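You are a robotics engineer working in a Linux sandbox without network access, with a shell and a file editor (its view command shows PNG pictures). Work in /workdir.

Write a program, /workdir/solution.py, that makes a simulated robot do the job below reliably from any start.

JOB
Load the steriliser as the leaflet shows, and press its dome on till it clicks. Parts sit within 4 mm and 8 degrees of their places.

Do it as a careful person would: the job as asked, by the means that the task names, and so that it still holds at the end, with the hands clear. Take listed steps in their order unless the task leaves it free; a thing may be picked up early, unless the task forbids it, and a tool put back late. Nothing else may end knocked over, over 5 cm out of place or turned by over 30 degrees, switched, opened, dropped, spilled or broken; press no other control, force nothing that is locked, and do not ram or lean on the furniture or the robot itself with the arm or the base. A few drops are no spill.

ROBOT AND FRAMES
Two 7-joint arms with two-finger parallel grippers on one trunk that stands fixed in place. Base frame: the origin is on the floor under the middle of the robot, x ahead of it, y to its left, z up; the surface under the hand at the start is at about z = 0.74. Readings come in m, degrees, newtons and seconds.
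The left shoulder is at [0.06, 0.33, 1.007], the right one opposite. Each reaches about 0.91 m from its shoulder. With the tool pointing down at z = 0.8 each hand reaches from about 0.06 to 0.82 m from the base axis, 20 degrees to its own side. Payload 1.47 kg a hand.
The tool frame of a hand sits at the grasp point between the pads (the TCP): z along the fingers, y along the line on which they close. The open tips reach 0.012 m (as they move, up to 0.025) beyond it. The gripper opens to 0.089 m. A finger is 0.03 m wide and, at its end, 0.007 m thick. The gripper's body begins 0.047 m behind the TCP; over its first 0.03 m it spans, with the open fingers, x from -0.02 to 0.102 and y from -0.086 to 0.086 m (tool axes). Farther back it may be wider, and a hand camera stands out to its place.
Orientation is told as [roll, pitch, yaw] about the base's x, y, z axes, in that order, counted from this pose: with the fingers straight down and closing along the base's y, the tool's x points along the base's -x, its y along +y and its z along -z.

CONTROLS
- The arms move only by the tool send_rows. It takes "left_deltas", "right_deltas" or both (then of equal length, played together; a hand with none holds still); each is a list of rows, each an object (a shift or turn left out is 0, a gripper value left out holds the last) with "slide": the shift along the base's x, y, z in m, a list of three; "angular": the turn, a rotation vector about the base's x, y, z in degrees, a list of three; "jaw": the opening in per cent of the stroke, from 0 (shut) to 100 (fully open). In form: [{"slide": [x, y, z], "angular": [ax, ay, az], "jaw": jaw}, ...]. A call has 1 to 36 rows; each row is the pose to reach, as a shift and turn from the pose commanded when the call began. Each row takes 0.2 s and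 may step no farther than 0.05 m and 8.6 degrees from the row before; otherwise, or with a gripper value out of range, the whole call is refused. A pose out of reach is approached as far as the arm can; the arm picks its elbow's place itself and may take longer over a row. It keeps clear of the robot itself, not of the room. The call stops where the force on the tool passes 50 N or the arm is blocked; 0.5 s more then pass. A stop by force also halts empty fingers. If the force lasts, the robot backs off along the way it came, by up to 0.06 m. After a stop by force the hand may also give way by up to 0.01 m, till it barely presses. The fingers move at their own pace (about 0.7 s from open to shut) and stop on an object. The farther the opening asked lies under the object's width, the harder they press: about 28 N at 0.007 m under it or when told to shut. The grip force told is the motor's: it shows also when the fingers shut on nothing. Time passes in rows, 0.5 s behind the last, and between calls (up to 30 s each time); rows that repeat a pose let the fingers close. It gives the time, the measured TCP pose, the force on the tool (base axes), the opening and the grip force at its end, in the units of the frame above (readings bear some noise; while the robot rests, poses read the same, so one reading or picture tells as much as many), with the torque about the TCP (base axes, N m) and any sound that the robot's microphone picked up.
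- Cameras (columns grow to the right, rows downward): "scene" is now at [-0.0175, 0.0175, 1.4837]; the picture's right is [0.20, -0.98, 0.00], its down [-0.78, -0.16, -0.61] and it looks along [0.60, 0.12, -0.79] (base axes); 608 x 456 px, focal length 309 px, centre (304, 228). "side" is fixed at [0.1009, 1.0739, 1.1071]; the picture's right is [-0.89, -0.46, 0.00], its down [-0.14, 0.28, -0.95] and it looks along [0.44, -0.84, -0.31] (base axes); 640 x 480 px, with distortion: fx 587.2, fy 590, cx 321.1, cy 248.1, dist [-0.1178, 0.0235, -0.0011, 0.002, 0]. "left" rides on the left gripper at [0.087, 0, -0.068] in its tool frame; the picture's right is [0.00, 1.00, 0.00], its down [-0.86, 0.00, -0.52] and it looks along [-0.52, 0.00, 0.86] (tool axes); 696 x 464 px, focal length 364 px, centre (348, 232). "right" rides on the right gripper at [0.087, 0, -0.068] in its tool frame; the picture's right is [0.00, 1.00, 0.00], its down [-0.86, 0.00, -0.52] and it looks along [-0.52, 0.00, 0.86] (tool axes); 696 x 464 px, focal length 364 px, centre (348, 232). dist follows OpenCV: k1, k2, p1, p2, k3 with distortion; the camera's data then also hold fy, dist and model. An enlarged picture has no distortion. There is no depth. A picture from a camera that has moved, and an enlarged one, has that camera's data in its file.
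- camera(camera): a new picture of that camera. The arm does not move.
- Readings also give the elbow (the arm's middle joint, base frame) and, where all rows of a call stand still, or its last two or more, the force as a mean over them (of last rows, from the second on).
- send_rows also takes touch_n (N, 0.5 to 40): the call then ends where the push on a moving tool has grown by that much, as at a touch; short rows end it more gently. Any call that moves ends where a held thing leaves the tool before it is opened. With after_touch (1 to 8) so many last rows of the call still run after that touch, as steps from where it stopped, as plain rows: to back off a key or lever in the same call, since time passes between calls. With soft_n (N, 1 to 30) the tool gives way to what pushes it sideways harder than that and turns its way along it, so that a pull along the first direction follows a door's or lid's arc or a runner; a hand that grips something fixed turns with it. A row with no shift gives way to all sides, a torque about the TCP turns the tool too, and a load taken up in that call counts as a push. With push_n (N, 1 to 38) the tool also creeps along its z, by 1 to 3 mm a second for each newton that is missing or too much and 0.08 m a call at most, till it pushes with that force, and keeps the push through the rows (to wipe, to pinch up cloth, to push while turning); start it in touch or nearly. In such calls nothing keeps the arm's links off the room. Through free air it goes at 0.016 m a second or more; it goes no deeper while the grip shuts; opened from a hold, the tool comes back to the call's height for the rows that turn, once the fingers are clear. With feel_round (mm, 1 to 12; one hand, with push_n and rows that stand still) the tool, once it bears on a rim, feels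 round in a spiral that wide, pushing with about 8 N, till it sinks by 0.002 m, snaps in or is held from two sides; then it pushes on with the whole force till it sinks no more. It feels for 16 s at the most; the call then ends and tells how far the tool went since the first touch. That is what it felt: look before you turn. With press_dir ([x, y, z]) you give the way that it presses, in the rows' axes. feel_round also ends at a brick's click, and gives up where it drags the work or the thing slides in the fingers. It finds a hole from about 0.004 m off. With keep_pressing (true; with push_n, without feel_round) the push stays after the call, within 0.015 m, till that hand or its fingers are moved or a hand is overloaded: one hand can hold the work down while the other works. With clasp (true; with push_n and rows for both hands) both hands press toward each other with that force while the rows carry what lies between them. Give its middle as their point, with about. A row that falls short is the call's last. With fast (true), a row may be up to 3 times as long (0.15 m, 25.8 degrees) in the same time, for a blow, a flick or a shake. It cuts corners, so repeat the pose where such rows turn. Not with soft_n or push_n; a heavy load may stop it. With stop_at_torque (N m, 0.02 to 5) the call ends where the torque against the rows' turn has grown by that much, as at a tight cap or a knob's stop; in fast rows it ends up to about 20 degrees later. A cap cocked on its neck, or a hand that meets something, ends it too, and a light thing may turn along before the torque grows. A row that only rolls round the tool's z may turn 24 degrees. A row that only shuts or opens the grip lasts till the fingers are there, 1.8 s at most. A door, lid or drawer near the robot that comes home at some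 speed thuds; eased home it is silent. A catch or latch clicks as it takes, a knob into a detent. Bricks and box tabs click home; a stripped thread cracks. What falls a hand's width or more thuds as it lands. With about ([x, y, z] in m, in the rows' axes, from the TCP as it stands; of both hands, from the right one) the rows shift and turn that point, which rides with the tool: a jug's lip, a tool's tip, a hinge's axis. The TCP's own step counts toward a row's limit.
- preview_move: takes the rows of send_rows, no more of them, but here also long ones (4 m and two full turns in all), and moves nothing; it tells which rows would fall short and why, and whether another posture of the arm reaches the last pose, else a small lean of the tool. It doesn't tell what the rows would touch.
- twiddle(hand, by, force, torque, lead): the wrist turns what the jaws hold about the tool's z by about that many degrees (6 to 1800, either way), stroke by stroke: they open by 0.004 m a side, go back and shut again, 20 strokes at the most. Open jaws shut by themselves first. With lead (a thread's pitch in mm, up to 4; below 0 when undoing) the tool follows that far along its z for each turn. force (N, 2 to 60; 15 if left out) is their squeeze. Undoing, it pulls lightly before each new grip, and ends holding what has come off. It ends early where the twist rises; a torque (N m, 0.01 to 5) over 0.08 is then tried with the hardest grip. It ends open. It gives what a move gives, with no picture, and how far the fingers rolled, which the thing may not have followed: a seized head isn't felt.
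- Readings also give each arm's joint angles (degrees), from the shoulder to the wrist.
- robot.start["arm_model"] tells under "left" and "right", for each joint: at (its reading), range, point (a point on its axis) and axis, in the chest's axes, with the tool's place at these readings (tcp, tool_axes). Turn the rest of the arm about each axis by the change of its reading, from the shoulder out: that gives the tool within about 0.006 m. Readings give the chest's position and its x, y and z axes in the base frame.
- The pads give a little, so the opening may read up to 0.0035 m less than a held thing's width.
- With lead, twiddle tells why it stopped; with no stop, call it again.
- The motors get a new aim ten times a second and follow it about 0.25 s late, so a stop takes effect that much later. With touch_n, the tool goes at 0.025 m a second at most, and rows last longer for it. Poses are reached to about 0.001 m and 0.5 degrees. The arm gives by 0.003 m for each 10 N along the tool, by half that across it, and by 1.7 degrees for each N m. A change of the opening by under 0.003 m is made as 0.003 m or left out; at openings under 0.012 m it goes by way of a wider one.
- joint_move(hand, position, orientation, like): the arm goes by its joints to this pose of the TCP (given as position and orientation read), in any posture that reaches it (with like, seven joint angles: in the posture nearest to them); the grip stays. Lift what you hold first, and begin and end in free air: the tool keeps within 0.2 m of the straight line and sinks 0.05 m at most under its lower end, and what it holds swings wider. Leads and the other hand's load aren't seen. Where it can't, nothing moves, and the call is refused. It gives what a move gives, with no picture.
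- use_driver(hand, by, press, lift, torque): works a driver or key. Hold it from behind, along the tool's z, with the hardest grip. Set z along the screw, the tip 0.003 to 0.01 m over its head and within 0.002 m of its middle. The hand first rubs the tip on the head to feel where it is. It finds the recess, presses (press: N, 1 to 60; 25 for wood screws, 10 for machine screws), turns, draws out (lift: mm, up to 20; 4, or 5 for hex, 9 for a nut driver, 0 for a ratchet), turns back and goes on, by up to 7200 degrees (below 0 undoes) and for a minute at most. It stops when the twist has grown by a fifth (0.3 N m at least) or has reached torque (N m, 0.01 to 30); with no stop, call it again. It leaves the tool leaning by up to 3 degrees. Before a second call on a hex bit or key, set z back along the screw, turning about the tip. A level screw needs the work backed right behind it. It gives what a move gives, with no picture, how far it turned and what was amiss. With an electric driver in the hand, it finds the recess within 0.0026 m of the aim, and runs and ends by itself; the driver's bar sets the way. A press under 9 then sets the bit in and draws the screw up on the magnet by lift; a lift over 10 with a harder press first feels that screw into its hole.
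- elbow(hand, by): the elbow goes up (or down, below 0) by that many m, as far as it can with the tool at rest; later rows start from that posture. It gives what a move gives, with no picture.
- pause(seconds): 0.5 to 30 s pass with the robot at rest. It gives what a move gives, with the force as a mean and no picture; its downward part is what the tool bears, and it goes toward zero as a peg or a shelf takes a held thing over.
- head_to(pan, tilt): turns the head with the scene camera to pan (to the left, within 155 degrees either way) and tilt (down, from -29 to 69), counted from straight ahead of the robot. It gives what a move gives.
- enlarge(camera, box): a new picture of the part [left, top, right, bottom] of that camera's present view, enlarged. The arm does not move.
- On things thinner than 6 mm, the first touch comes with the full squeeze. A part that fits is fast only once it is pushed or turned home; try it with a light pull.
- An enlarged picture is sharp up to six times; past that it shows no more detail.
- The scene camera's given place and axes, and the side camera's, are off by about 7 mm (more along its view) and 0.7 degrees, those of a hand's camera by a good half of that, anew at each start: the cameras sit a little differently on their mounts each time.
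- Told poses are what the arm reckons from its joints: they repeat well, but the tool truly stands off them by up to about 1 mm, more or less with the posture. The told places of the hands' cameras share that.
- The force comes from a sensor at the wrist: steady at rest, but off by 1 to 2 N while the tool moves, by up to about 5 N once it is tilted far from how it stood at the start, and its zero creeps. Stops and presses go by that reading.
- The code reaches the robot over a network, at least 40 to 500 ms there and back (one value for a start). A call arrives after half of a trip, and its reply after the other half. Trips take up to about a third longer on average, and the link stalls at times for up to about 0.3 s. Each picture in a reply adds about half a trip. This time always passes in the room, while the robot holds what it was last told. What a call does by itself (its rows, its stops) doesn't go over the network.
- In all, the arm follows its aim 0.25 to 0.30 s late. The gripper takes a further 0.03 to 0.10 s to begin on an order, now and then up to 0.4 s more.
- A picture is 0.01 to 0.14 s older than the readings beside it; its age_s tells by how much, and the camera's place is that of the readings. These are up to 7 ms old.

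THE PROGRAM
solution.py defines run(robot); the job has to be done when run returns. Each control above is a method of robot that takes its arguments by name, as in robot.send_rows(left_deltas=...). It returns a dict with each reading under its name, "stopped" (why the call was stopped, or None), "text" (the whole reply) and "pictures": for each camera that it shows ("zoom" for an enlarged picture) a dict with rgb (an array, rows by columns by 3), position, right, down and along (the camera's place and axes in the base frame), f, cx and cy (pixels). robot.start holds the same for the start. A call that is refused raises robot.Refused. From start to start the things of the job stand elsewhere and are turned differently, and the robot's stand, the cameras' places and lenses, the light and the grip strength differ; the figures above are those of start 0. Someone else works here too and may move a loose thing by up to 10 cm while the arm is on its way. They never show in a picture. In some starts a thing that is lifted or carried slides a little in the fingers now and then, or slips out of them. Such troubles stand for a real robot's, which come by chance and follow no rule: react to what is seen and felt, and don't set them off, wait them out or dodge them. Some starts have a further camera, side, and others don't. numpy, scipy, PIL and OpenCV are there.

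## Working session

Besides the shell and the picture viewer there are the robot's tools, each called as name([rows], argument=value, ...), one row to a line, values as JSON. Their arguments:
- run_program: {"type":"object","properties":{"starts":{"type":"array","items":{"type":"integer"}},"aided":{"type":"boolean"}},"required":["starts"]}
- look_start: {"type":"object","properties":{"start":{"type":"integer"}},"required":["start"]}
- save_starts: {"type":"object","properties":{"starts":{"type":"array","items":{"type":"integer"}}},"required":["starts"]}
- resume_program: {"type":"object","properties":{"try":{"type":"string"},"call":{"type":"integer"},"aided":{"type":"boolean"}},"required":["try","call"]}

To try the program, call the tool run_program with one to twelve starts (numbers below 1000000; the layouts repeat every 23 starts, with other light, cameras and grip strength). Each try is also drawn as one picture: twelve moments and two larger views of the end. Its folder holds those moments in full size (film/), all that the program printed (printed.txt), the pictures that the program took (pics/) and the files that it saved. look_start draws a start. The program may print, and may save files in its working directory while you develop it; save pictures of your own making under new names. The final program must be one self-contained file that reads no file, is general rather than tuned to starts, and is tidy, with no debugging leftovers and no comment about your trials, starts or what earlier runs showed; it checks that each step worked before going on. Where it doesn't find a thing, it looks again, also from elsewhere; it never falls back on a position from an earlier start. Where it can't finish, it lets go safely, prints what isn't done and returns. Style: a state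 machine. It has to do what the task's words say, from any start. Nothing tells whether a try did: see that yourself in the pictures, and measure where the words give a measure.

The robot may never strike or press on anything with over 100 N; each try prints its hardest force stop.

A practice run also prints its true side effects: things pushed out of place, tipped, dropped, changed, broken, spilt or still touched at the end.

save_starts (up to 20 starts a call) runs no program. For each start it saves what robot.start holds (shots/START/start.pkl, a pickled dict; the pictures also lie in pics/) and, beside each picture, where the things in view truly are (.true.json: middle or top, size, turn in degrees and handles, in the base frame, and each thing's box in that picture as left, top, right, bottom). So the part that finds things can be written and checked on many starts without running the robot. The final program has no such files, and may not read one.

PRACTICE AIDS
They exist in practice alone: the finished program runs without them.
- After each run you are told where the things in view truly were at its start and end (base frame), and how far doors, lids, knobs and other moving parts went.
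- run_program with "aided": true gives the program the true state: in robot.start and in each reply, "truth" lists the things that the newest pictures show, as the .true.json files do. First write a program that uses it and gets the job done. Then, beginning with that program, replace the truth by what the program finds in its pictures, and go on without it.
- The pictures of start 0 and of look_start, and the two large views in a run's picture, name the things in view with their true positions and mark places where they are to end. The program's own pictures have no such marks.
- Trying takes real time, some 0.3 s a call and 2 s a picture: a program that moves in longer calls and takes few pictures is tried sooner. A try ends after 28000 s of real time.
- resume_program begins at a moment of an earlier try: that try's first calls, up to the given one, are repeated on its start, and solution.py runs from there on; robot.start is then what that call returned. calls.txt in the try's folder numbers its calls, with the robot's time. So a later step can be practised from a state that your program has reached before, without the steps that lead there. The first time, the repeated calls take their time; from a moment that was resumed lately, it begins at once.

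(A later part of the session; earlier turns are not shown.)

```bash
cd /workdir && cat src/60_job.py
```

```text
# ---------------------------------------------------------------- the job

class State(Enum):
    SURVEY = auto()
    SEARCH = auto()
    CALIBRATE = auto()
    PLAN = auto()
    APPROACH = auto()
    GRASP = auto()
    CARRY = auto()
    SET_DOWN = auto()
    CHECK = auto()
    INSPECT = auto()
    PRESS = auto()
    RECOVER = auto()
    UNBLOCK = auto()
    SET_ASIDE = auto()
    PUT_BACK = auto()
    FINISH = auto()


# Where each hand's camera looks first: x, y and the side (degrees) it looks from.
FIRST_LOOKS = {"right": [(0.58, -0.15, 100), (0.7, -0.17, 10), (0.56, -0.15, -80)],
               "left": [(0.58, 0.38, -100), (0.6, 0.38, -10), (0.6, 0.42, 80)]}
FURTHER_LOOKS = [(0.5, 0.5), (0.5, -0.15), (0.5, 0.2), (0.78, 0), (0.76, 0.45), (0.6, -0.45)]
# What to do after the first, second, ... mishap with a part that is still in hand.
RESORTS = [State.CARRY] * 2 + [State.SET_ASIDE] * 2 + [State.PUT_BACK] * 2 + [State.FINISH]
HOVER = 0.075
MOST_STEPS, MOST_MISHAPS, MOST_BLOCKAGES, MOST_PRESSES = 300, 20, 8, 3


class Job:
    def __init__(self, robot):
        self.arms = self.left, self.right = Arm(robot, "left"), Arm(robot, "right")
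        self.arm, self.scene = self.right, Scene()
        self.move, self.first_views, self.shunned = None, [], []
        self.searches = self.blockages = self.presses = 0
        self.step, self.in_doubt, self.clicked = None, False, False
        self.unconfirmed = np.zeros(3)

    def run(self):
        state, mishaps = State.SURVEY, 0
        for steps in range(2 * MOST_STEPS):
            if state is State.FINISH or state is State.PLAN and (steps > MOST_STEPS or mishaps > MOST_MISHAPS):
                break
            try:
                state = getattr(self, state.name.lower())()
            except Interrupted as reason:
                print(f"{state.name.lower()} interrupted: {reason}")
                state, mishaps = State.RECOVER if mishaps < 2 * MOST_MISHAPS else State.FINISH, mishaps + 1
        self.finish()

    # Helpers.

    def park(self, arm, terrain):
        if np.linalg.norm(arm.tool.p - arm.parking.p) > 0.02:
            self.arm = arm
            arm.travel(arm.parking, terrain)

    def take_turn(self, arm, terrain):
        """Only one arm is over the table at a time."""
        self.park(self.right if arm is self.left else self.left, terrain)
        self.arm = arm

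    def look_round(self, target, sides, distance, terrain, arm=None):
        """Pictures of the target from these sides (degrees from straight beyond it), by the nearer arm if none is given."""
        arm = arm or min(self.arms, key=lambda arm: np.linalg.norm(target - arm.shoulder))
        self.take_turn(arm, terrain)
        views = []
        for side in sorted(sides, reverse=bool(arm.joints[6] < 0)):
            if pose := viewpoint(arm, terrain, target, bearing(target - arm.shoulder) + side * DEGREE, distance):
                arm.travel(pose, terrain)
                arm.set_jaw(STROKE)
                views.append(arm.look())
        return views

    def planner(self, part):
        return Planner(self.arms, part, self.scene.things + self.scene.lost, self.shunned)

    def measure_held(self, view):
        """Finds how the part lies in the fingers: it can slide and swing only between the pads."""
        move = self.move
        if not move.arm.holds(move.grip):
            raise Interrupted("the part has left the fingers")
        squash = np.eye(3)
        if move.grip.soft:
            across, flattening = move.held.R[1], 1 - move.arm.width / move.grip.width
            bulge = np.cross(across, UP)
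            squash = np.eye(3) - flattening * (np.outer(across, across) - 0.15 * np.outer(bulge, bulge))
        kind, expected, fits = move.part.kind, view.tool * move.held, []
        closing = view.tool.R[:, 1]
        sideways = unit(np.cross(closing, UP))
        axes = np.column_stack([sideways, closing, np.cross(sideways, closing)])
        # Of the dome the camera sees only the knob well, which does not tell how the dome leans.
        swings, spread = ((0,), 0.2) if kind is dome_kind else ((0, -14, 14, -28, 28), 4)
        for angle, slide in product(swings, (0, -9, 9)):
            start = expected.turned(angle * DEGREE * closing, expected.apply(move.grip.middle)).moved(slide * MM * UP)
            part = Thing(kind, start, squash)
            guess = Guess(start, (0.5, 0.5, 3), (0.2, spread, 0.2), axes, move.grip.middle)
            share = adjust({part: guess}, [view], WIDE[1:])[part]
            fits.append((share - 0.25 * bool(angle or slide), part.pose))
            if fits[0][0] > kind.least_share:
                break
        share, pose = max(fits, key=lambda fit: fit[0])
        if share > 0.8 * kind.least_share:
            move.held = view.tool.inverse() * pose

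    def placing_pose(self, planner, goal):
        move = self.move
        merits, tools = planner.places(move.arm, move.grip, move.held.inverse()[None], goal)
        return merits[0], tools[0]

    def next_resort(self, at_least=0):
        """Counts a mishap with the part in hand, and tells what to try next."""
        self.move.mishaps = max(self.move.mishaps + 1, at_least)
        return RESORTS[min(self.move.mishaps, len(RESORTS)) - 1]

    def let_go(self, opening):
        move = self.move
        move.part.pose, move.held = move.arm.tool * move.held, None
        move.arm.set_jaw(opening)
        move.arm.glide(move.arm.tool.moved(HOVER * UP), step=0.015)

    # The states.

    def survey(self):
        """Looks over the table from high up and finds the things."""
        scene, unknown = self.scene, Terrain([], floor=1.01)
        views = [arm.look() for arm in self.arms]
        for self.arm in (self.right, self.left):
            arm = self.arm
            for x, y, side in sorted(FIRST_LOOKS[arm.side], key=lambda look: look[2] * np.sign(arm.joints[6])):
                arm.travel(viewpoint(arm, unknown, np.array([x, y, TABLE]), side * DEGREE, 0.46), unknown)
                views.append(arm.look())
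            if arm is self.right:
                self.park(arm, unknown)
        scene.first_sight(views)
        self.first_views = views
        return State.SEARCH

    def search(self):
        """Looks for what is missing: where it was last, then over the rest of the table."""
        scene = self.scene
        targets = [thing.middle for thing in scene.lost[:1]] * 2 + [np.array([x, y, TABLE]) for x, y in FURTHER_LOOKS]
        if not scene.missing():
            self.searches = 0
        elif self.searches < len(targets):
            sides, distance = ((-60, 50, 130), 0.42) if self.searches else ((-110, 0, 110), 0.33)
            self.searches += 1
            views = self.look_round(targets[self.searches - 1], sides, distance, scene.terrain(TABLE + 0.16))
            scene.review(views)
            scene.find_missing(views)
            return State.SEARCH
        if not scene.things:
            return State.FINISH
        return State.CALIBRATE if scene.table is None else State.PLAN

    def calibrate(self):
        """Takes close pictures with each hand, which settle how its camera is mounted."""
        scene, views = self.scene, self.first_views
        terrain = scene.terrain()
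        for arm, kinds in ((self.left, [rack_kind]), (self.right, [collar_kind, teat_kind])):
            if middles := [thing.middle for thing in scene.things if thing.kind in kinds]:
                target = min(middles, key=lambda middle: np.linalg.norm(middle - arm.shoulder))
                views = views + self.look_round(target, (-90, 90), 0.22, terrain, arm)
        scene.calibrate(scene.things, views, NEAR, by_holes=True)
        for thing in scene.things:
            if thing.kind not in FIXTURES:
                measure(thing, views, NEAR, scene.besides(thing))
        scene.note_table()
        return State.PLAN

    def plan(self):
        """Chooses the next move: the best of a part to its seat, or else one to a better place on the table."""
        scene = self.scene
        kind = next(iter(scene.undone()), None)
        if self.in_doubt or self.step and kind is not self.step:
            return State.INSPECT
        if kind is None:
            return State.FINISH if self.clicked or self.presses >= MOST_PRESSES else State.PRESS
        planners = [self.planner(part) for part in scene.all_of(kind) if not scene.is_seated(part)]
        move = None
        for seat in scene.empty_seats(kind):
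            move = best_of(planner.best_move(seat) for planner in planners)
            for planner in planners:
                if not move or move.merit < Planner.GOOD:
                    to_beat = -np.inf if not move else move.merit + 3 * (not move.rest)
                    move = planner.relay(scene.free_spots(planner.part, planner.without), seat, to_beat) or move
            if move:
                self.move = move
                return State.APPROACH
        return State.UNBLOCK

    def unblock(self):
        """No part of this step can be moved: looks at them again, and then shifts a loose thing that is near one."""
        scene = self.scene
        parts = [part for part in scene.all_of(scene.undone()[0]) if not scene.is_seated(part)]
        self.blockages += 1
        if self.blockages > MOST_BLOCKAGES or not parts:
            return State.FINISH
        if self.blockages % 2 == 0:
            for part, neighbour in scene.loose_neighbours(parts):
                planner = self.planner(neighbour)
                spots = scene.free_spots(neighbour, planner.without, away_from=part)
                if move := best_of(planner.best_move(goal, rest) for goal, rest in planner.rests(spots)):
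                    self.move = move
                    return State.APPROACH
        for part in parts:
            scene.lose(part)
        return State.SEARCH

    def approach(self):
        """Goes over the part and looks whether it and its neighbours are where they were."""
        move, scene = self.move, self.scene
        arm, part = move.arm, move.part
        terrain = scene.terrain()
        self.take_turn(arm, terrain)
        arm.travel(move.pick, terrain, over=HOVER)
        arm.set_jaw(max(move.opening, 0.06))
        before, view = Thing(part.kind, part.pose), arm.look()
        if not scene.confirm(part, [view]) and np.linalg.norm(part.middle - self.unconfirmed) > 4 * MM:
            self.unconfirmed = part.middle
            scene.lose(part)
        if not scene.review([view], but=part) or part in scene.lost:
            return State.SEARCH
        if np.linalg.norm(part.middle - before.middle) > 3 * MM:
            return State.PLAN
        move.pick = move.pick.turned(swing(before.pose.axis, part.pose.axis), before.middle).moved(part.middle - before.middle)
        return State.GRASP

    def grasp(self):
        move = self.move
        arm, grip = move.arm, move.grip
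        self.shunned.append(move.pick)
        arm.set_jaw(move.opening)
        arm.settle(move.pick.moved(HOVER * UP))
        if arm.glide(move.pick, step=0.005, touch=5):
            raise Interrupted("the fingers met something on the way down")
        arm.settle(move.pick)
        arm.set_jaw(grip.squeezed)
        if not arm.holds(grip):
            raise Interrupted("the fingers did not close on the part")
        self.shunned.pop()
        move.held = arm.tool.inverse() * move.part.pose
        move.held = move.held.moved([0, -move.held.apply(grip.middle)[1], 0])
        arm.glide(arm.tool.moved(0.05 * UP), step=0.015)
        return State.CARRY

    def carry(self):
        """Brings the part over its goal, and measures it there against what it is to go on."""
        move, scene = self.move, self.scene
        arm, part = move.arm, move.part
        planner = self.planner(part)
        self.measure_held(arm.look())
        merit, place = self.placing_pose(planner, move.goal)
        if not np.isfinite(merit):
            return self.next_resort(at_least=3)
        goal = place * move.held
        rise = 0.02 - planner.without.gap(goal.apply(part.kind.shape.skin))
        arm.travel(place, planner.without, max(rise, 0.04), move.load)
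        view = arm.look()
        self.measure_held(view)
        part.pose = view.tool * move.held
        if not move.rest and part.kind in PLACES:
            rack = scene.all_of(rack_kind)[0]
            before = rack.pose
            if scene.confirm(rack, [view], NEAR):
                goal = rack.pose * before.inverse() * goal
        move.goal = goal
        return State.SET_DOWN

    def set_down(self):
        move = self.move
        arm, part = move.arm, move.part
        place = move.goal * move.held.inverse()
        arm.settle(place.moved((arm.tool.p[2] - place.p[2]) * UP))
        early = (20 if move.rest else 5.5 if part.kind in PLACES else 8) * MM
        if arm.glide(place.moved(early * UP), step=0.004, touch=8 if move.grip.soft else 5):
            raise Interrupted("the part met something on the way down")
        arm.glide(place.moved(-(2 if move.rest else 1) * MM * UP), step=0.001, touch=3)
        self.step = part.kind
        self.let_go(move.grip.width + Planner.RELEASE)
        part.pose = move.rest or part.pose
        return State.CHECK

    def check(self):
        """Looks whether the part stayed where it was let go."""
        arm, part, scene = self.move.arm, self.move.part, self.scene
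        arm.set_jaw(STROKE)
        if part.kind in PLACES:
            view = arm.look()
            if not self.move.rest:
                scene.confirm(scene.all_of(rack_kind)[0], [view], NEAR)
            if not scene.confirm(part, [view]):
                scene.lose(part)
        return State.SEARCH

    def inspect(self):
        """Looks at the steriliser from three sides when a step is done."""
        scene = self.scene
        for base in scene.all_of(base_kind):
            closed = dome_kind not in scene.undone()
            target = base.pose.apply((0.12 if closed else 0.04) * UP)
            scene.inspect(self.look_round(target, (-110, 0, 110), 0.27, scene.terrain()))
        self.step, self.in_doubt = None, False
        return State.SEARCH

    def press(self):
        """Presses on the dome's knob with shut fingers, harder step by step, till it clicks."""
        scene = self.scene
        self.presses += 1
        terrain, top = scene.terrain(), scene.all_of(dome_kind)[0].pose.apply(DOME.height * UP)
        azimuth, lean = grid(np.arange(0, 360, 15) * DEGREE, np.arange(0, 41, 5) * DEGREE, [0]).T[:2]
        R = attitude(azimuth, 0.0, lean)
        edge = np.column_stack([-PAD_HALF * np.minimum(lean / (5 * DEGREE), 1), 0 * lean, fingertip(0.0) + 0 * lean])
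        tools = Pose(top - dot(R, edge[:, None]), R)
        strains = np.array([arm.postures(tools, 0.05)[1] + lean / (10 * DEGREE) for arm in self.arms])
        side, best = np.unravel_index(np.argmin(strains), strains.shape)
        arm, touch = self.arms[side], tools[best]
        self.take_turn(arm, terrain)
        arm.set_jaw(0.0)
        arm.travel(touch, terrain, over=0.025)
        arm.settle(touch.moved(0.025 * UP))
        clicks, unloaded = arm.clicks, arm.force[2]
        if not arm.glide(touch.moved(-0.012 * UP), step=0.002, touch=3):
            scene.lose(scene.all_of(dome_kind)[0])
            raise Interrupted("the dome's knob is not there")
        for _ in range(30):
            if arm.clicks > clicks or arm.force[2] - unloaded > 45:
                break
            arm.glide(arm.tool.moved(-2 * MM * UP), step=0.001)
        self.clicked, self.in_doubt = arm.clicks > clicks, True
        arm.glide(touch.moved(0.05 * UP))
        return State.PLAN

    def recover(self):
        """After a mishap: tries again with a part that is still held, else lets go, backs off and looks anew."""
        arm, move, scene = self.arm, self.move, self.scene
        if move and move.held:
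            arm.wait()
            if arm.holds(move.grip):
                state = self.next_resort()
                arm.glide(arm.tool.moved(0.04 * UP))
                return state
            last = arm.tool * move.held
            move.part.pose, move.held = Pose.flat(*last.p[:2], TABLE, bearing(last.R[:, 0])), None
        if move and arm is move.arm and arm.width < move.opening:
            arm.set_jaw(move.opening)
        arm.glide(arm.tool.moved(0.06 * UP))
        if move and move.part in scene.things and not scene.is_seated(move.part):
            scene.lose(move.part)
        self.searches = 0
        return State.SEARCH if self.first_views else State.SURVEY

    def set_aside(self):
        """Finds a place on the table for a part that cannot go to its goal as it is held."""
        move = self.move
        planner = self.planner(move.part)
        rests = list(planner.rests(self.scene.free_spots(move.part, planner.without)))
        merits = [self.placing_pose(planner, goal)[0] - 0.1 * rest.tilt for goal, rest in rests]
        self.in_doubt = True
        if not np.isfinite(merits).any():
            return State.PUT_BACK
        move.goal, move.rest = rests[np.argmax(merits)]
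        return State.CARRY

    def put_back(self):
        """Lets the part go where it was taken, to be looked at anew."""
        move = self.move
        move.arm.travel(move.pick, self.planner(move.part).without, HOVER, move.load)
        move.arm.glide(move.pick, step=0.004, touch=3)
        self.let_go(move.opening)
        self.shunned.append(move.pick)
        self.scene.lose(move.part)
        return State.SEARCH

    def finish(self):
        """Lets go of what is still held, takes the hands clear and tells what is not done."""
        move = self.move
        try:
            if move and move.held:
                move.arm.glide(move.arm.tool.moved((TABLE - move.arm.tool.p[2]) * UP), step=0.005, touch=4)
                self.let_go(move.opening)
            for arm in sorted(self.arms, key=lambda arm: arm is not self.arm):
                self.park(arm, self.scene.terrain())
        except Interrupted as reason:
            print(f"the hands could not be taken clear: {reason}")
        undone = [f"{kind.name} not in place" for kind in self.scene.undone()] + ["dome not clicked home"] * (not self.clicked)
        print("Not done: " + ", ".join(undone) if undone else "Done: the steriliser is loaded and its dome has clicked.")


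def run(robot):
    Job(robot).run()
```

```bash
cd /workdir && cat src/30_vision.py
```

```text
# ---------------------------------------------------------------- pictures

# For each colour, the mix of red, green and blue that is high on it and low on all the others.
CHANNELS = np.array([[0, -1, 1], [1, -1.3, 0.3], [0.5, 0.5, -1], [-0.75, 1, -0.25], [0.33, 0.34, 0.33], [0, 0, 0]])
HUES = {PURPLE: (36, 95, 0.16), PINK: (-8, 33, 0.24), AMBER: (-80, -28, 0.30), GREEN: (-178, -120, 0.17)}


class Mount:
    """What is known of one camera: how it truly sits against its told place, and how it shows the table."""

    def __init__(self):
        self.error = np.zeros(6)
        self.grey = None


class View:
    """One picture of a hand's camera, with the tool pose and the opening at which it was taken."""

    def __init__(self, picture, mount, tool, width):
        axes = np.column_stack([picture["right"], picture["down"], picture["along"]])
        self.told = Pose(np.array(picture["position"], float), Rotation.from_matrix(axes).as_matrix())
        self.focal, self.centre = picture["f"], np.array([picture["cx"], picture["cy"]]) - 0.5
        self.mount, self.tool, self.fingers = mount, tool, finger_blocks(width)
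        rgb = np.asarray(picture["rgb"], np.float32)
        self.height, self.width = rgb.shape[:2]
        if mount.grey is None:
            mount.grey = self._table_colour(rgb)
        self.image = rgb / mount.grey
        self.labels, self.hints = self._labels(1.0), self._labels(0.65)
        self.open = self._outside_fingers()

    @property
    def camera(self):
        return self.told * Pose(self.mount.error[:3], turn(self.mount.error[3:]))

    def project(self, points):
        seen = self.camera.local(points)
        return self.centre + self.focal * seen[..., :2] / np.maximum(seen[..., 2:], 1e-3)

    def rays(self, pixels):
        flat = (np.asarray(pixels, float) - self.centre) / self.focal
        return unit(np.concatenate([flat, np.ones_like(flat[..., :1])], axis=-1) @ self.camera.R.T)

    def at_height(self, pixels, height):
        eye, rays = self.camera.p, self.rays(pixels)
        return eye + rays * ((height - eye[2]) / np.minimum(rays[..., 2], -1e-3))[..., None]

    def shows(self, points, others=()):
        """Which of the points are in the picture, and behind neither a finger nor one of the other things."""
        pixels, eye = self.project(points), self.camera.p
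        shown = np.all((pixels > 3) & (pixels < np.array([self.width, self.height]) - 4), axis=-1)
        shown &= ~np.any([block.hides(self.tool.local(eye), self.tool.local(points)) for block in self.fingers], axis=0)
        for other in others:
            shown[shown] = ~other.hides(eye, points[shown])
        return shown

    def sample(self, pixels):
        pixels = pixels.astype(np.float32)
        return cv2.remap(self.image, pixels[..., 0], pixels[..., 1], cv2.INTER_LINEAR, borderMode=cv2.BORDER_REPLICATE)

    def index(self, pixels):
        """Rows and columns of the pixels, those outside put on the picture's frame."""
        pixels = np.clip(np.rint(pixels), 0, [self.width - 1, self.height - 1]).astype(int)
        return pixels[..., 1], pixels[..., 0]

    def _table_colour(self, rgb):
        x, y = np.meshgrid(np.arange(0.5, 0.9, 0.01), np.arange(-0.4, 0.65, 0.01))
        points = np.column_stack([x.ravel(), y.ravel(), np.full(x.size, TABLE)])
        colours = cv2.blur(rgb, (5, 5))[self.index(self.project(points[self.shows(points)]))] + 1
        code = np.log(np.column_stack([colours[:, 1] ** 0.3, colours[:, 0] / colours[:, 1], colours[:, 2] / colours[:, 1]]))
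        near = np.linalg.norm(code[::10, None] - code, axis=-1) < 0.05
        dark = colours[::10, 1] < np.percentile(colours[:, 1], 70)
        return np.median(colours[near[np.argmax(near.sum(axis=1) * dark)]], axis=0)

    def _labels(self, strictness):
        image = cv2.GaussianBlur(self.image, (0, 0), 0.7)
        light = image.mean(axis=2)
        red, blue = image[..., 0] - image[..., 1], image[..., 2] - image[..., 1]
        hue, strength = np.degrees(np.arctan2(blue, red)), np.hypot(red, blue) / (light + 0.25)
        bright = max(1.45, 0.4 + 0.53 * np.percentile(light, 98))
        labels = np.where((light > bright) & (strength < 0.2), WHITE, NOTHING).astype(np.uint8)
        for colour, (low, high, least) in HUES.items():
            labels[(hue > low) & (hue < high) & (strength > strictness * least)] = colour
        return labels

    def _outside_fingers(self):
        mask = np.zeros((self.height, self.width), np.uint8)
        for block in self.fingers:
            corners = np.clip(self.project(self.tool.apply(block.surface(1.0))), -5000, 5000)
            cv2.fillConvexPoly(mask, cv2.convexHull(corners.astype(np.int32)), 1)
        mask = cv2.dilate(mask, np.ones((9, 9), np.uint8))
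        mask[[0, -1]] = mask[:, [0, -1]] = 1
        return mask == 0

    def blobs(self, mask, least):
        """Middles and areas, in pixels, of the connected parts of a mask."""
        _, _, stats, middles = cv2.connectedComponentsWithStats(mask.astype(np.uint8))
        keep = stats[1:, cv2.CC_STAT_AREA] >= least
        return middles[1:][keep], stats[1:, cv2.CC_STAT_AREA][keep]

    def holes(self, plate):
        """Pixels at the middles of the dark round holes that this picture shows in a green plate at that pose."""
        height = abs((plate.p - self.camera.p) @ plate.axis)
        size = int(np.clip(10 * MM * self.focal / height, 5, 61)) | 1
        disc = cv2.getStructuringElement(cv2.MORPH_ELLIPSE, (size, size))
        light = cv2.GaussianBlur(self.image[..., 1], (0, 0), 0.6)
        depth = 1 - light / np.maximum(cv2.morphologyEx(light, cv2.MORPH_CLOSE, disc), 0.2)
        in_green = cv2.morphologyEx((self.labels == GREEN).astype(np.uint8), cv2.MORPH_CLOSE, disc) > 0
        count, parts = cv2.connectedComponents(((depth > 0.3) & in_green).astype(np.uint8))
        rows, columns = np.nonzero(parts)
        part, weight = parts[rows, columns], np.minimum(depth[rows, columns], 0.6) - 0.25
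        total = np.maximum(np.bincount(part, weight, count), 1e-9)
        middles = np.column_stack([np.bincount(part, weight * c, count) / total for c in (columns, rows)])[1:]
        rays = self.rays(middles)
        slant = np.maximum(np.abs(rays @ plate.axis), 0.05)
        area = np.bincount(part, minlength=count)[1:] * (height / self.focal) ** 2 * (rays @ self.camera.axis / slant) ** 3
        radius = np.sqrt(area / np.pi)
        return middles[(radius > 1.4 * MM) & (radius < 4 * MM)]


# ---------------------------------------------------------------- measuring poses

@dataclass
class Marks:
    """Points of a thing, each found to lie a gap off its expected place, across the line of sight."""
    points: np.ndarray
    normals: np.ndarray
    gaps: np.ndarray
    sought: int


def visible_edges(thing, view, others):
    """Points, normals and colours of the thing's colour borders that the picture should show, and their share of all."""
    unsquash = np.linalg.inv(thing.squash)
    points, normals, colours = thing.kind.shape.edges(thing.pose.local(view.camera.p) @ unsquash)
    points, normals = thing.pose.apply(points @ thing.squash), unit(normals @ unsquash) @ thing.pose.R.T
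    plain = (colours != WHITE) | (thing.kind is base_kind)
    keep = plain & view.shows(points + 0.7 * MM * normals) & view.shows(points - 0.7 * MM * normals, others)
    return points[keep], normals[keep], colours[keep], keep.sum() / max(plain.sum(), 1)


def edge_marks(thing, view, reach, others):
    """Looks along each expected colour border for the true one, up to reach away."""
    points, normals, colours, _ = visible_edges(thing, view, others)
    if not len(points):
        return Marks(points, normals, np.zeros(0), 0)
    step = max(0.5 * view.camera.local(thing.middle)[2] / view.focal, 0.12 * MM)
    half = int(np.ceil(reach / step)) + 4
    offsets = step * np.arange(-half, half + 1)
    pixels = view.project(points[:, None] + offsets[:, None] * normals[:, None])
    profile = view.sample(pixels)
    profile = (profile[:, :-2] + profile[:, 1:-1] + profile[:, 2:]) / 3
    sides = np.stack([profile[:, :-4], profile[:, 4:]])
    tint, light = dot(sides, CHANNELS[colours][:, None]), sides.mean(axis=-1)
    fading = np.where(colours == WHITE, 0.88, 0.62)[:, None]
    fades = (tint[1] < fading * tint[0]) | (tint[1] / (light[1] + 0.1) < fading * tint[0] / (light[0] + 0.1))
    likely = fades & (view.hints[view.index(pixels[:, :-6])] == colours[:, None])
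    drop = np.hypot(tint[0] - tint[1], 0.5 * (np.sqrt(light[0]) - np.sqrt(light[1])))
    clear = colours == CLEAR
    drop[clear] = 0.6 * (np.linalg.norm(sides[0] - sides[1], axis=-1) / (light.mean(axis=0) + 0.5))[clear]
    likely[clear] = True
    peak = (drop[:, 1:-1] >= drop[:, :-2]) & (drop[:, 1:-1] > drop[:, 2:])
    merit = (np.minimum(drop, 0.4) * likely)[:, 1:-1] * peak * np.exp(-0.5 * (offsets[4:-4] / reach) ** 2)
    found = np.nonzero(merit.max(axis=1) > 0.04)[0]
    best = merit[found].argmax(axis=1)
    before, at, after = (drop[found, best + k] for k in range(3))
    gaps = offsets[best + 4] + 0.5 * step * (before - after) / (before - 2 * at + after)
    return Marks(points[found], normals[found], gaps, len(points))


def hole_marks(rack, view, reach, others, holes):
    """Pairs the rack's holes with those in the picture; each pair gives a mark in two directions."""
    points = rack.pose.apply(RACK_HOLES)
    points = points[view.shows(points, others)]
    if not len(points) or not len(holes):
        return Marks(points[:0], points[:0], np.zeros(0), 2 * len(points))
    sight = points - view.camera.p
    misses = view.rays(holes) * np.linalg.norm(sight, axis=1)[:, None, None] - sight[:, None]
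    misses = misses[np.arange(len(points)), np.linalg.norm(misses, axis=-1).argmin(axis=1)]
    found = np.linalg.norm(misses, axis=1) < reach
    across = unit(np.cross(sight[found], view.camera.R[:, 1]))
    normals = np.concatenate([across, unit(np.cross(sight[found], across))])
    return Marks(np.tile(points[found], (2, 1)), normals, dot(normals, np.tile(misses[found], (2, 1))), 2 * len(points))


@dataclass
class Guess:
    """A pose and how far it may be off: shifts (mm) and turns (degrees) along and about the given axes.

    It turns about the pivot, a point of the thing; about its middle if none is given.
    """
    pose: Pose
    shifts: tuple
    turns: tuple
    axes: np.ndarray = field(default_factory=lambda: np.eye(3))
    pivot: np.ndarray = None

    def terms(self, thing):
        pivot = thing.kind.shape.middle if self.pivot is None else self.pivot
        frame, lever = np.kron(np.eye(2), self.axes), np.eye(6)
        lever[:3, 3:] = np.cross(thing.pose.apply(pivot) - thing.middle, np.eye(3))
        spread = np.concatenate([np.array(self.shifts) * MM, np.radians(self.turns)])
        weights = lever.T @ frame / spread ** 2 @ frame.T
        off = np.concatenate([thing.pose.apply(pivot) - self.pose.apply(pivot),
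                              Rotation.from_matrix(thing.pose.R @ self.pose.R.T).as_rotvec()])
        return weights @ lever, -weights @ off


MOUNT_SPREAD = np.array([4 * MM] * 3 + [np.radians(0.6)] * 3)
WIDE, NEAR = (9, 6, 4, 2.5, 1.5, 1.5), (4, 2.5, 1.5, 1.5)


def adjust(guesses, views, reaches=NEAR, others=(), mounts=(), by_holes=True):
    """Fits the things (a dict of thing: guess), and the given camera mounts, to the pictures; the others may hide them.

    Returns for each thing the share of its expected marks that the pictures bear out.
    """
    things = list(guesses)
    size = 6 * (len(things) + len(mounts))
    holes = {view: view.holes(thing.pose) for thing in things for view in views if thing.kind is rack_kind and by_holes}
    shares = {}
    for reach in np.array(reaches) * MM:
        rows, gaps, weights, scales = [np.zeros((0, size))], [np.zeros(0)], [np.zeros(0)], [np.zeros(0)]
        information, pull = np.zeros((size, size)), np.zeros(size)
        for i, thing in enumerate(things):
            slot = slice(6 * i, 6 * i + 6)
            information[slot, slot], pull[slot] = guesses[thing].terms(thing)
            borne_out = sought = 0
            for view in views:
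                camera = view.camera
                distance = np.linalg.norm(thing.middle - camera.p)
                if distance > 0.75 or camera.local(thing.middle)[2] < 0.03:
                    continue
                noise = 0.15 * MM + 0.25 * distance / view.focal
                if thing.kind is rack_kind and by_holes:
                    marks, worth = hole_marks(thing, view, max(reach, 2.5 * MM), others, holes[view]), 30
                else:
                    marks, worth = edge_marks(thing, view, reach, others), 12
                borne_out += np.sum(np.abs(marks.gaps) < 0.4 * MM + 1.5 * noise)
                sought += marks.sought
                row = np.zeros((len(marks.gaps), size))
                row[:, slot] = np.hstack([marks.normals, np.cross(marks.points - thing.middle, marks.normals)])
                if view.mount in mounts:
                    first = 6 * (len(things) + mounts.index(view.mount))
                    lever = np.cross(marks.points - camera.p, marks.normals)
                    row[:, first:first + 6] = -np.hstack([marks.normals @ camera.R, lever @ camera.R])
                rows.append(row)
                gaps.append(marks.gaps)
                weights.append(np.full(len(row), min(1, worth / max(marks.sought, 1)) / noise ** 2))
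                scales.append(np.full(len(row), max(1.5 * noise, 0.3 * reach)))
            shares[thing] = borne_out / max(sought, 12)
        for k, mount in enumerate(mounts, len(things)):
            slot = slice(6 * k, 6 * k + 6)
            information[slot, slot], pull[slot] = np.diag(MOUNT_SPREAD ** -2), -mount.error / MOUNT_SPREAD ** 2
        rows, gaps, weights, scales = map(np.concatenate, (rows, gaps, weights, scales))
        change = np.zeros(size)
        for slack in (3, 1.5, 1, 1):
            trust = weights / (1 + ((gaps - rows @ change) / (slack * scales)) ** 2) ** 2
            change = np.linalg.solve(information + rows.T * trust @ rows, pull + rows.T * trust @ gaps)
        for thing, step in zip(things, change.reshape(-1, 6)):
            thing.pose = thing.pose.turned(step[3:], thing.middle).moved(step[:3])
        for mount, step in zip(mounts, change.reshape(-1, 6)[len(things):]):
            mount.error = mount.error + step
    return shares


def stood_up(thing, on_table=False):
    """The thing's pose with its axis made exactly vertical about its middle, and put on the table if that is asked."""
    pose = thing.pose.turned(swing(thing.pose.axis, np.sign(thing.pose.axis[2]) * UP), thing.middle)
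    return pose.moved((TABLE - pose.p[2] - thing.kind.shape.lowest(pose.axis)) * UP) if on_table else pose


def measure(thing, views, reaches=NEAR, others=()):
    """Fits a thing at rest; one that stands nearly upright is taken to stand exactly so if that fits about as well."""
    first = Thing(thing.kind, thing.pose)
    share = adjust({thing: Guess(thing.pose, (10, 10, 6), (15, 15, 15))}, views, reaches, others)[thing]
    for start in (thing, first):
        if 90 - abs(start.pose.tilt - 90) < (6 if thing.kind is bottle_kind else 10):
            upright = Thing(thing.kind, stood_up(start))
            on_table = np.linalg.norm(stood_up(start, on_table=True).p - upright.pose.p) < 3.5 * MM
            guess = Guess(stood_up(start, on_table), (10, 10, 0.4 if on_table else 6), (0.1, 0.1, 15))
            upright_share = adjust({upright: guess}, views, NEAR, others)[upright]
            if upright_share > 0.85 * share:
                thing.pose = upright.pose
                return upright_share
    return share


def identify(thing, views, others, doubt=1.0):
    """The thing as measured; or turned end for end, or standing, if that fits better by the factor. None if nothing fits."""
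    trials = thing.lookalikes()
    if thing.kind.shape.size < 0.04 and abs(thing.pose.axis[2]) < 0.99:
        trials += Thing(thing.kind, thing.pose.turned(swing(thing.pose.axis, UP), thing.middle)).lookalikes()
    shares = np.array([measure(trial, views, WIDE[1:], others) for trial in trials])
    best = np.argmax(shares / np.where(np.arange(len(shares)), doubt, 1))
    return trials[best] if shares[best] > thing.kind.least_share else None


def orient_rack(rack, views):
    """Finds the rack's turn: from its holes up to an eighth of a turn, then from its two dark tubes."""
    plate = rack.pose.moved(4 * MM * UP)
    spots = np.concatenate([view.at_height(view.holes(plate), plate.p[2]) for view in views]) - plate.p
    spots = spots[np.linalg.norm(spots, axis=1) < RACK.radius]
    if len(spots) < 6:
        return
    yaws = np.radians(np.arange(0, 45, 1.5))
    shifts = MM * np.array([(x, y, 0) for x in range(-8, 9, 2) for y in range(-8, 9, 2)])
    trials = [Pose.flat(*shift, yaw) for yaw in yaws for shift in shifts]
    misses = [np.linalg.norm((trial.apply(RACK_HOLES) - spots[:, None])[..., :2], axis=-1).min(axis=1) for trial in trials]
    best = trials[np.argmax(np.exp(-(np.array(misses) / (2.5 * MM)) ** 2).sum(axis=1))]
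    rack.pose = best.moved(rack.pose.p)
    adjust({rack: Guess(rack.pose, (10, 10, 2), (1, 1, 10))}, views)
    mouths = rack.pose.apply(STATION_SPOTS + 34 * MM * UP)
    darkness = np.zeros(8)
    for view in views:
        seen = view.shows(mouths) & (view.labels[view.index(view.project(mouths))] != AMBER)
        if seen.sum() >= 5:
            light = view.sample(view.project(mouths)[None])[0, :, 1]
            darkness += np.where(seen, 1 - light / np.median(light[seen]), 0)
    tubes = np.array([station is TUBE for station in STATIONS])
    eighths = np.argmax([darkness @ np.roll(tubes, k) for k in range(8)])
    rack.pose = rack.pose.turned(np.radians(45 * eighths) * rack.pose.axis, rack.pose.p)
```

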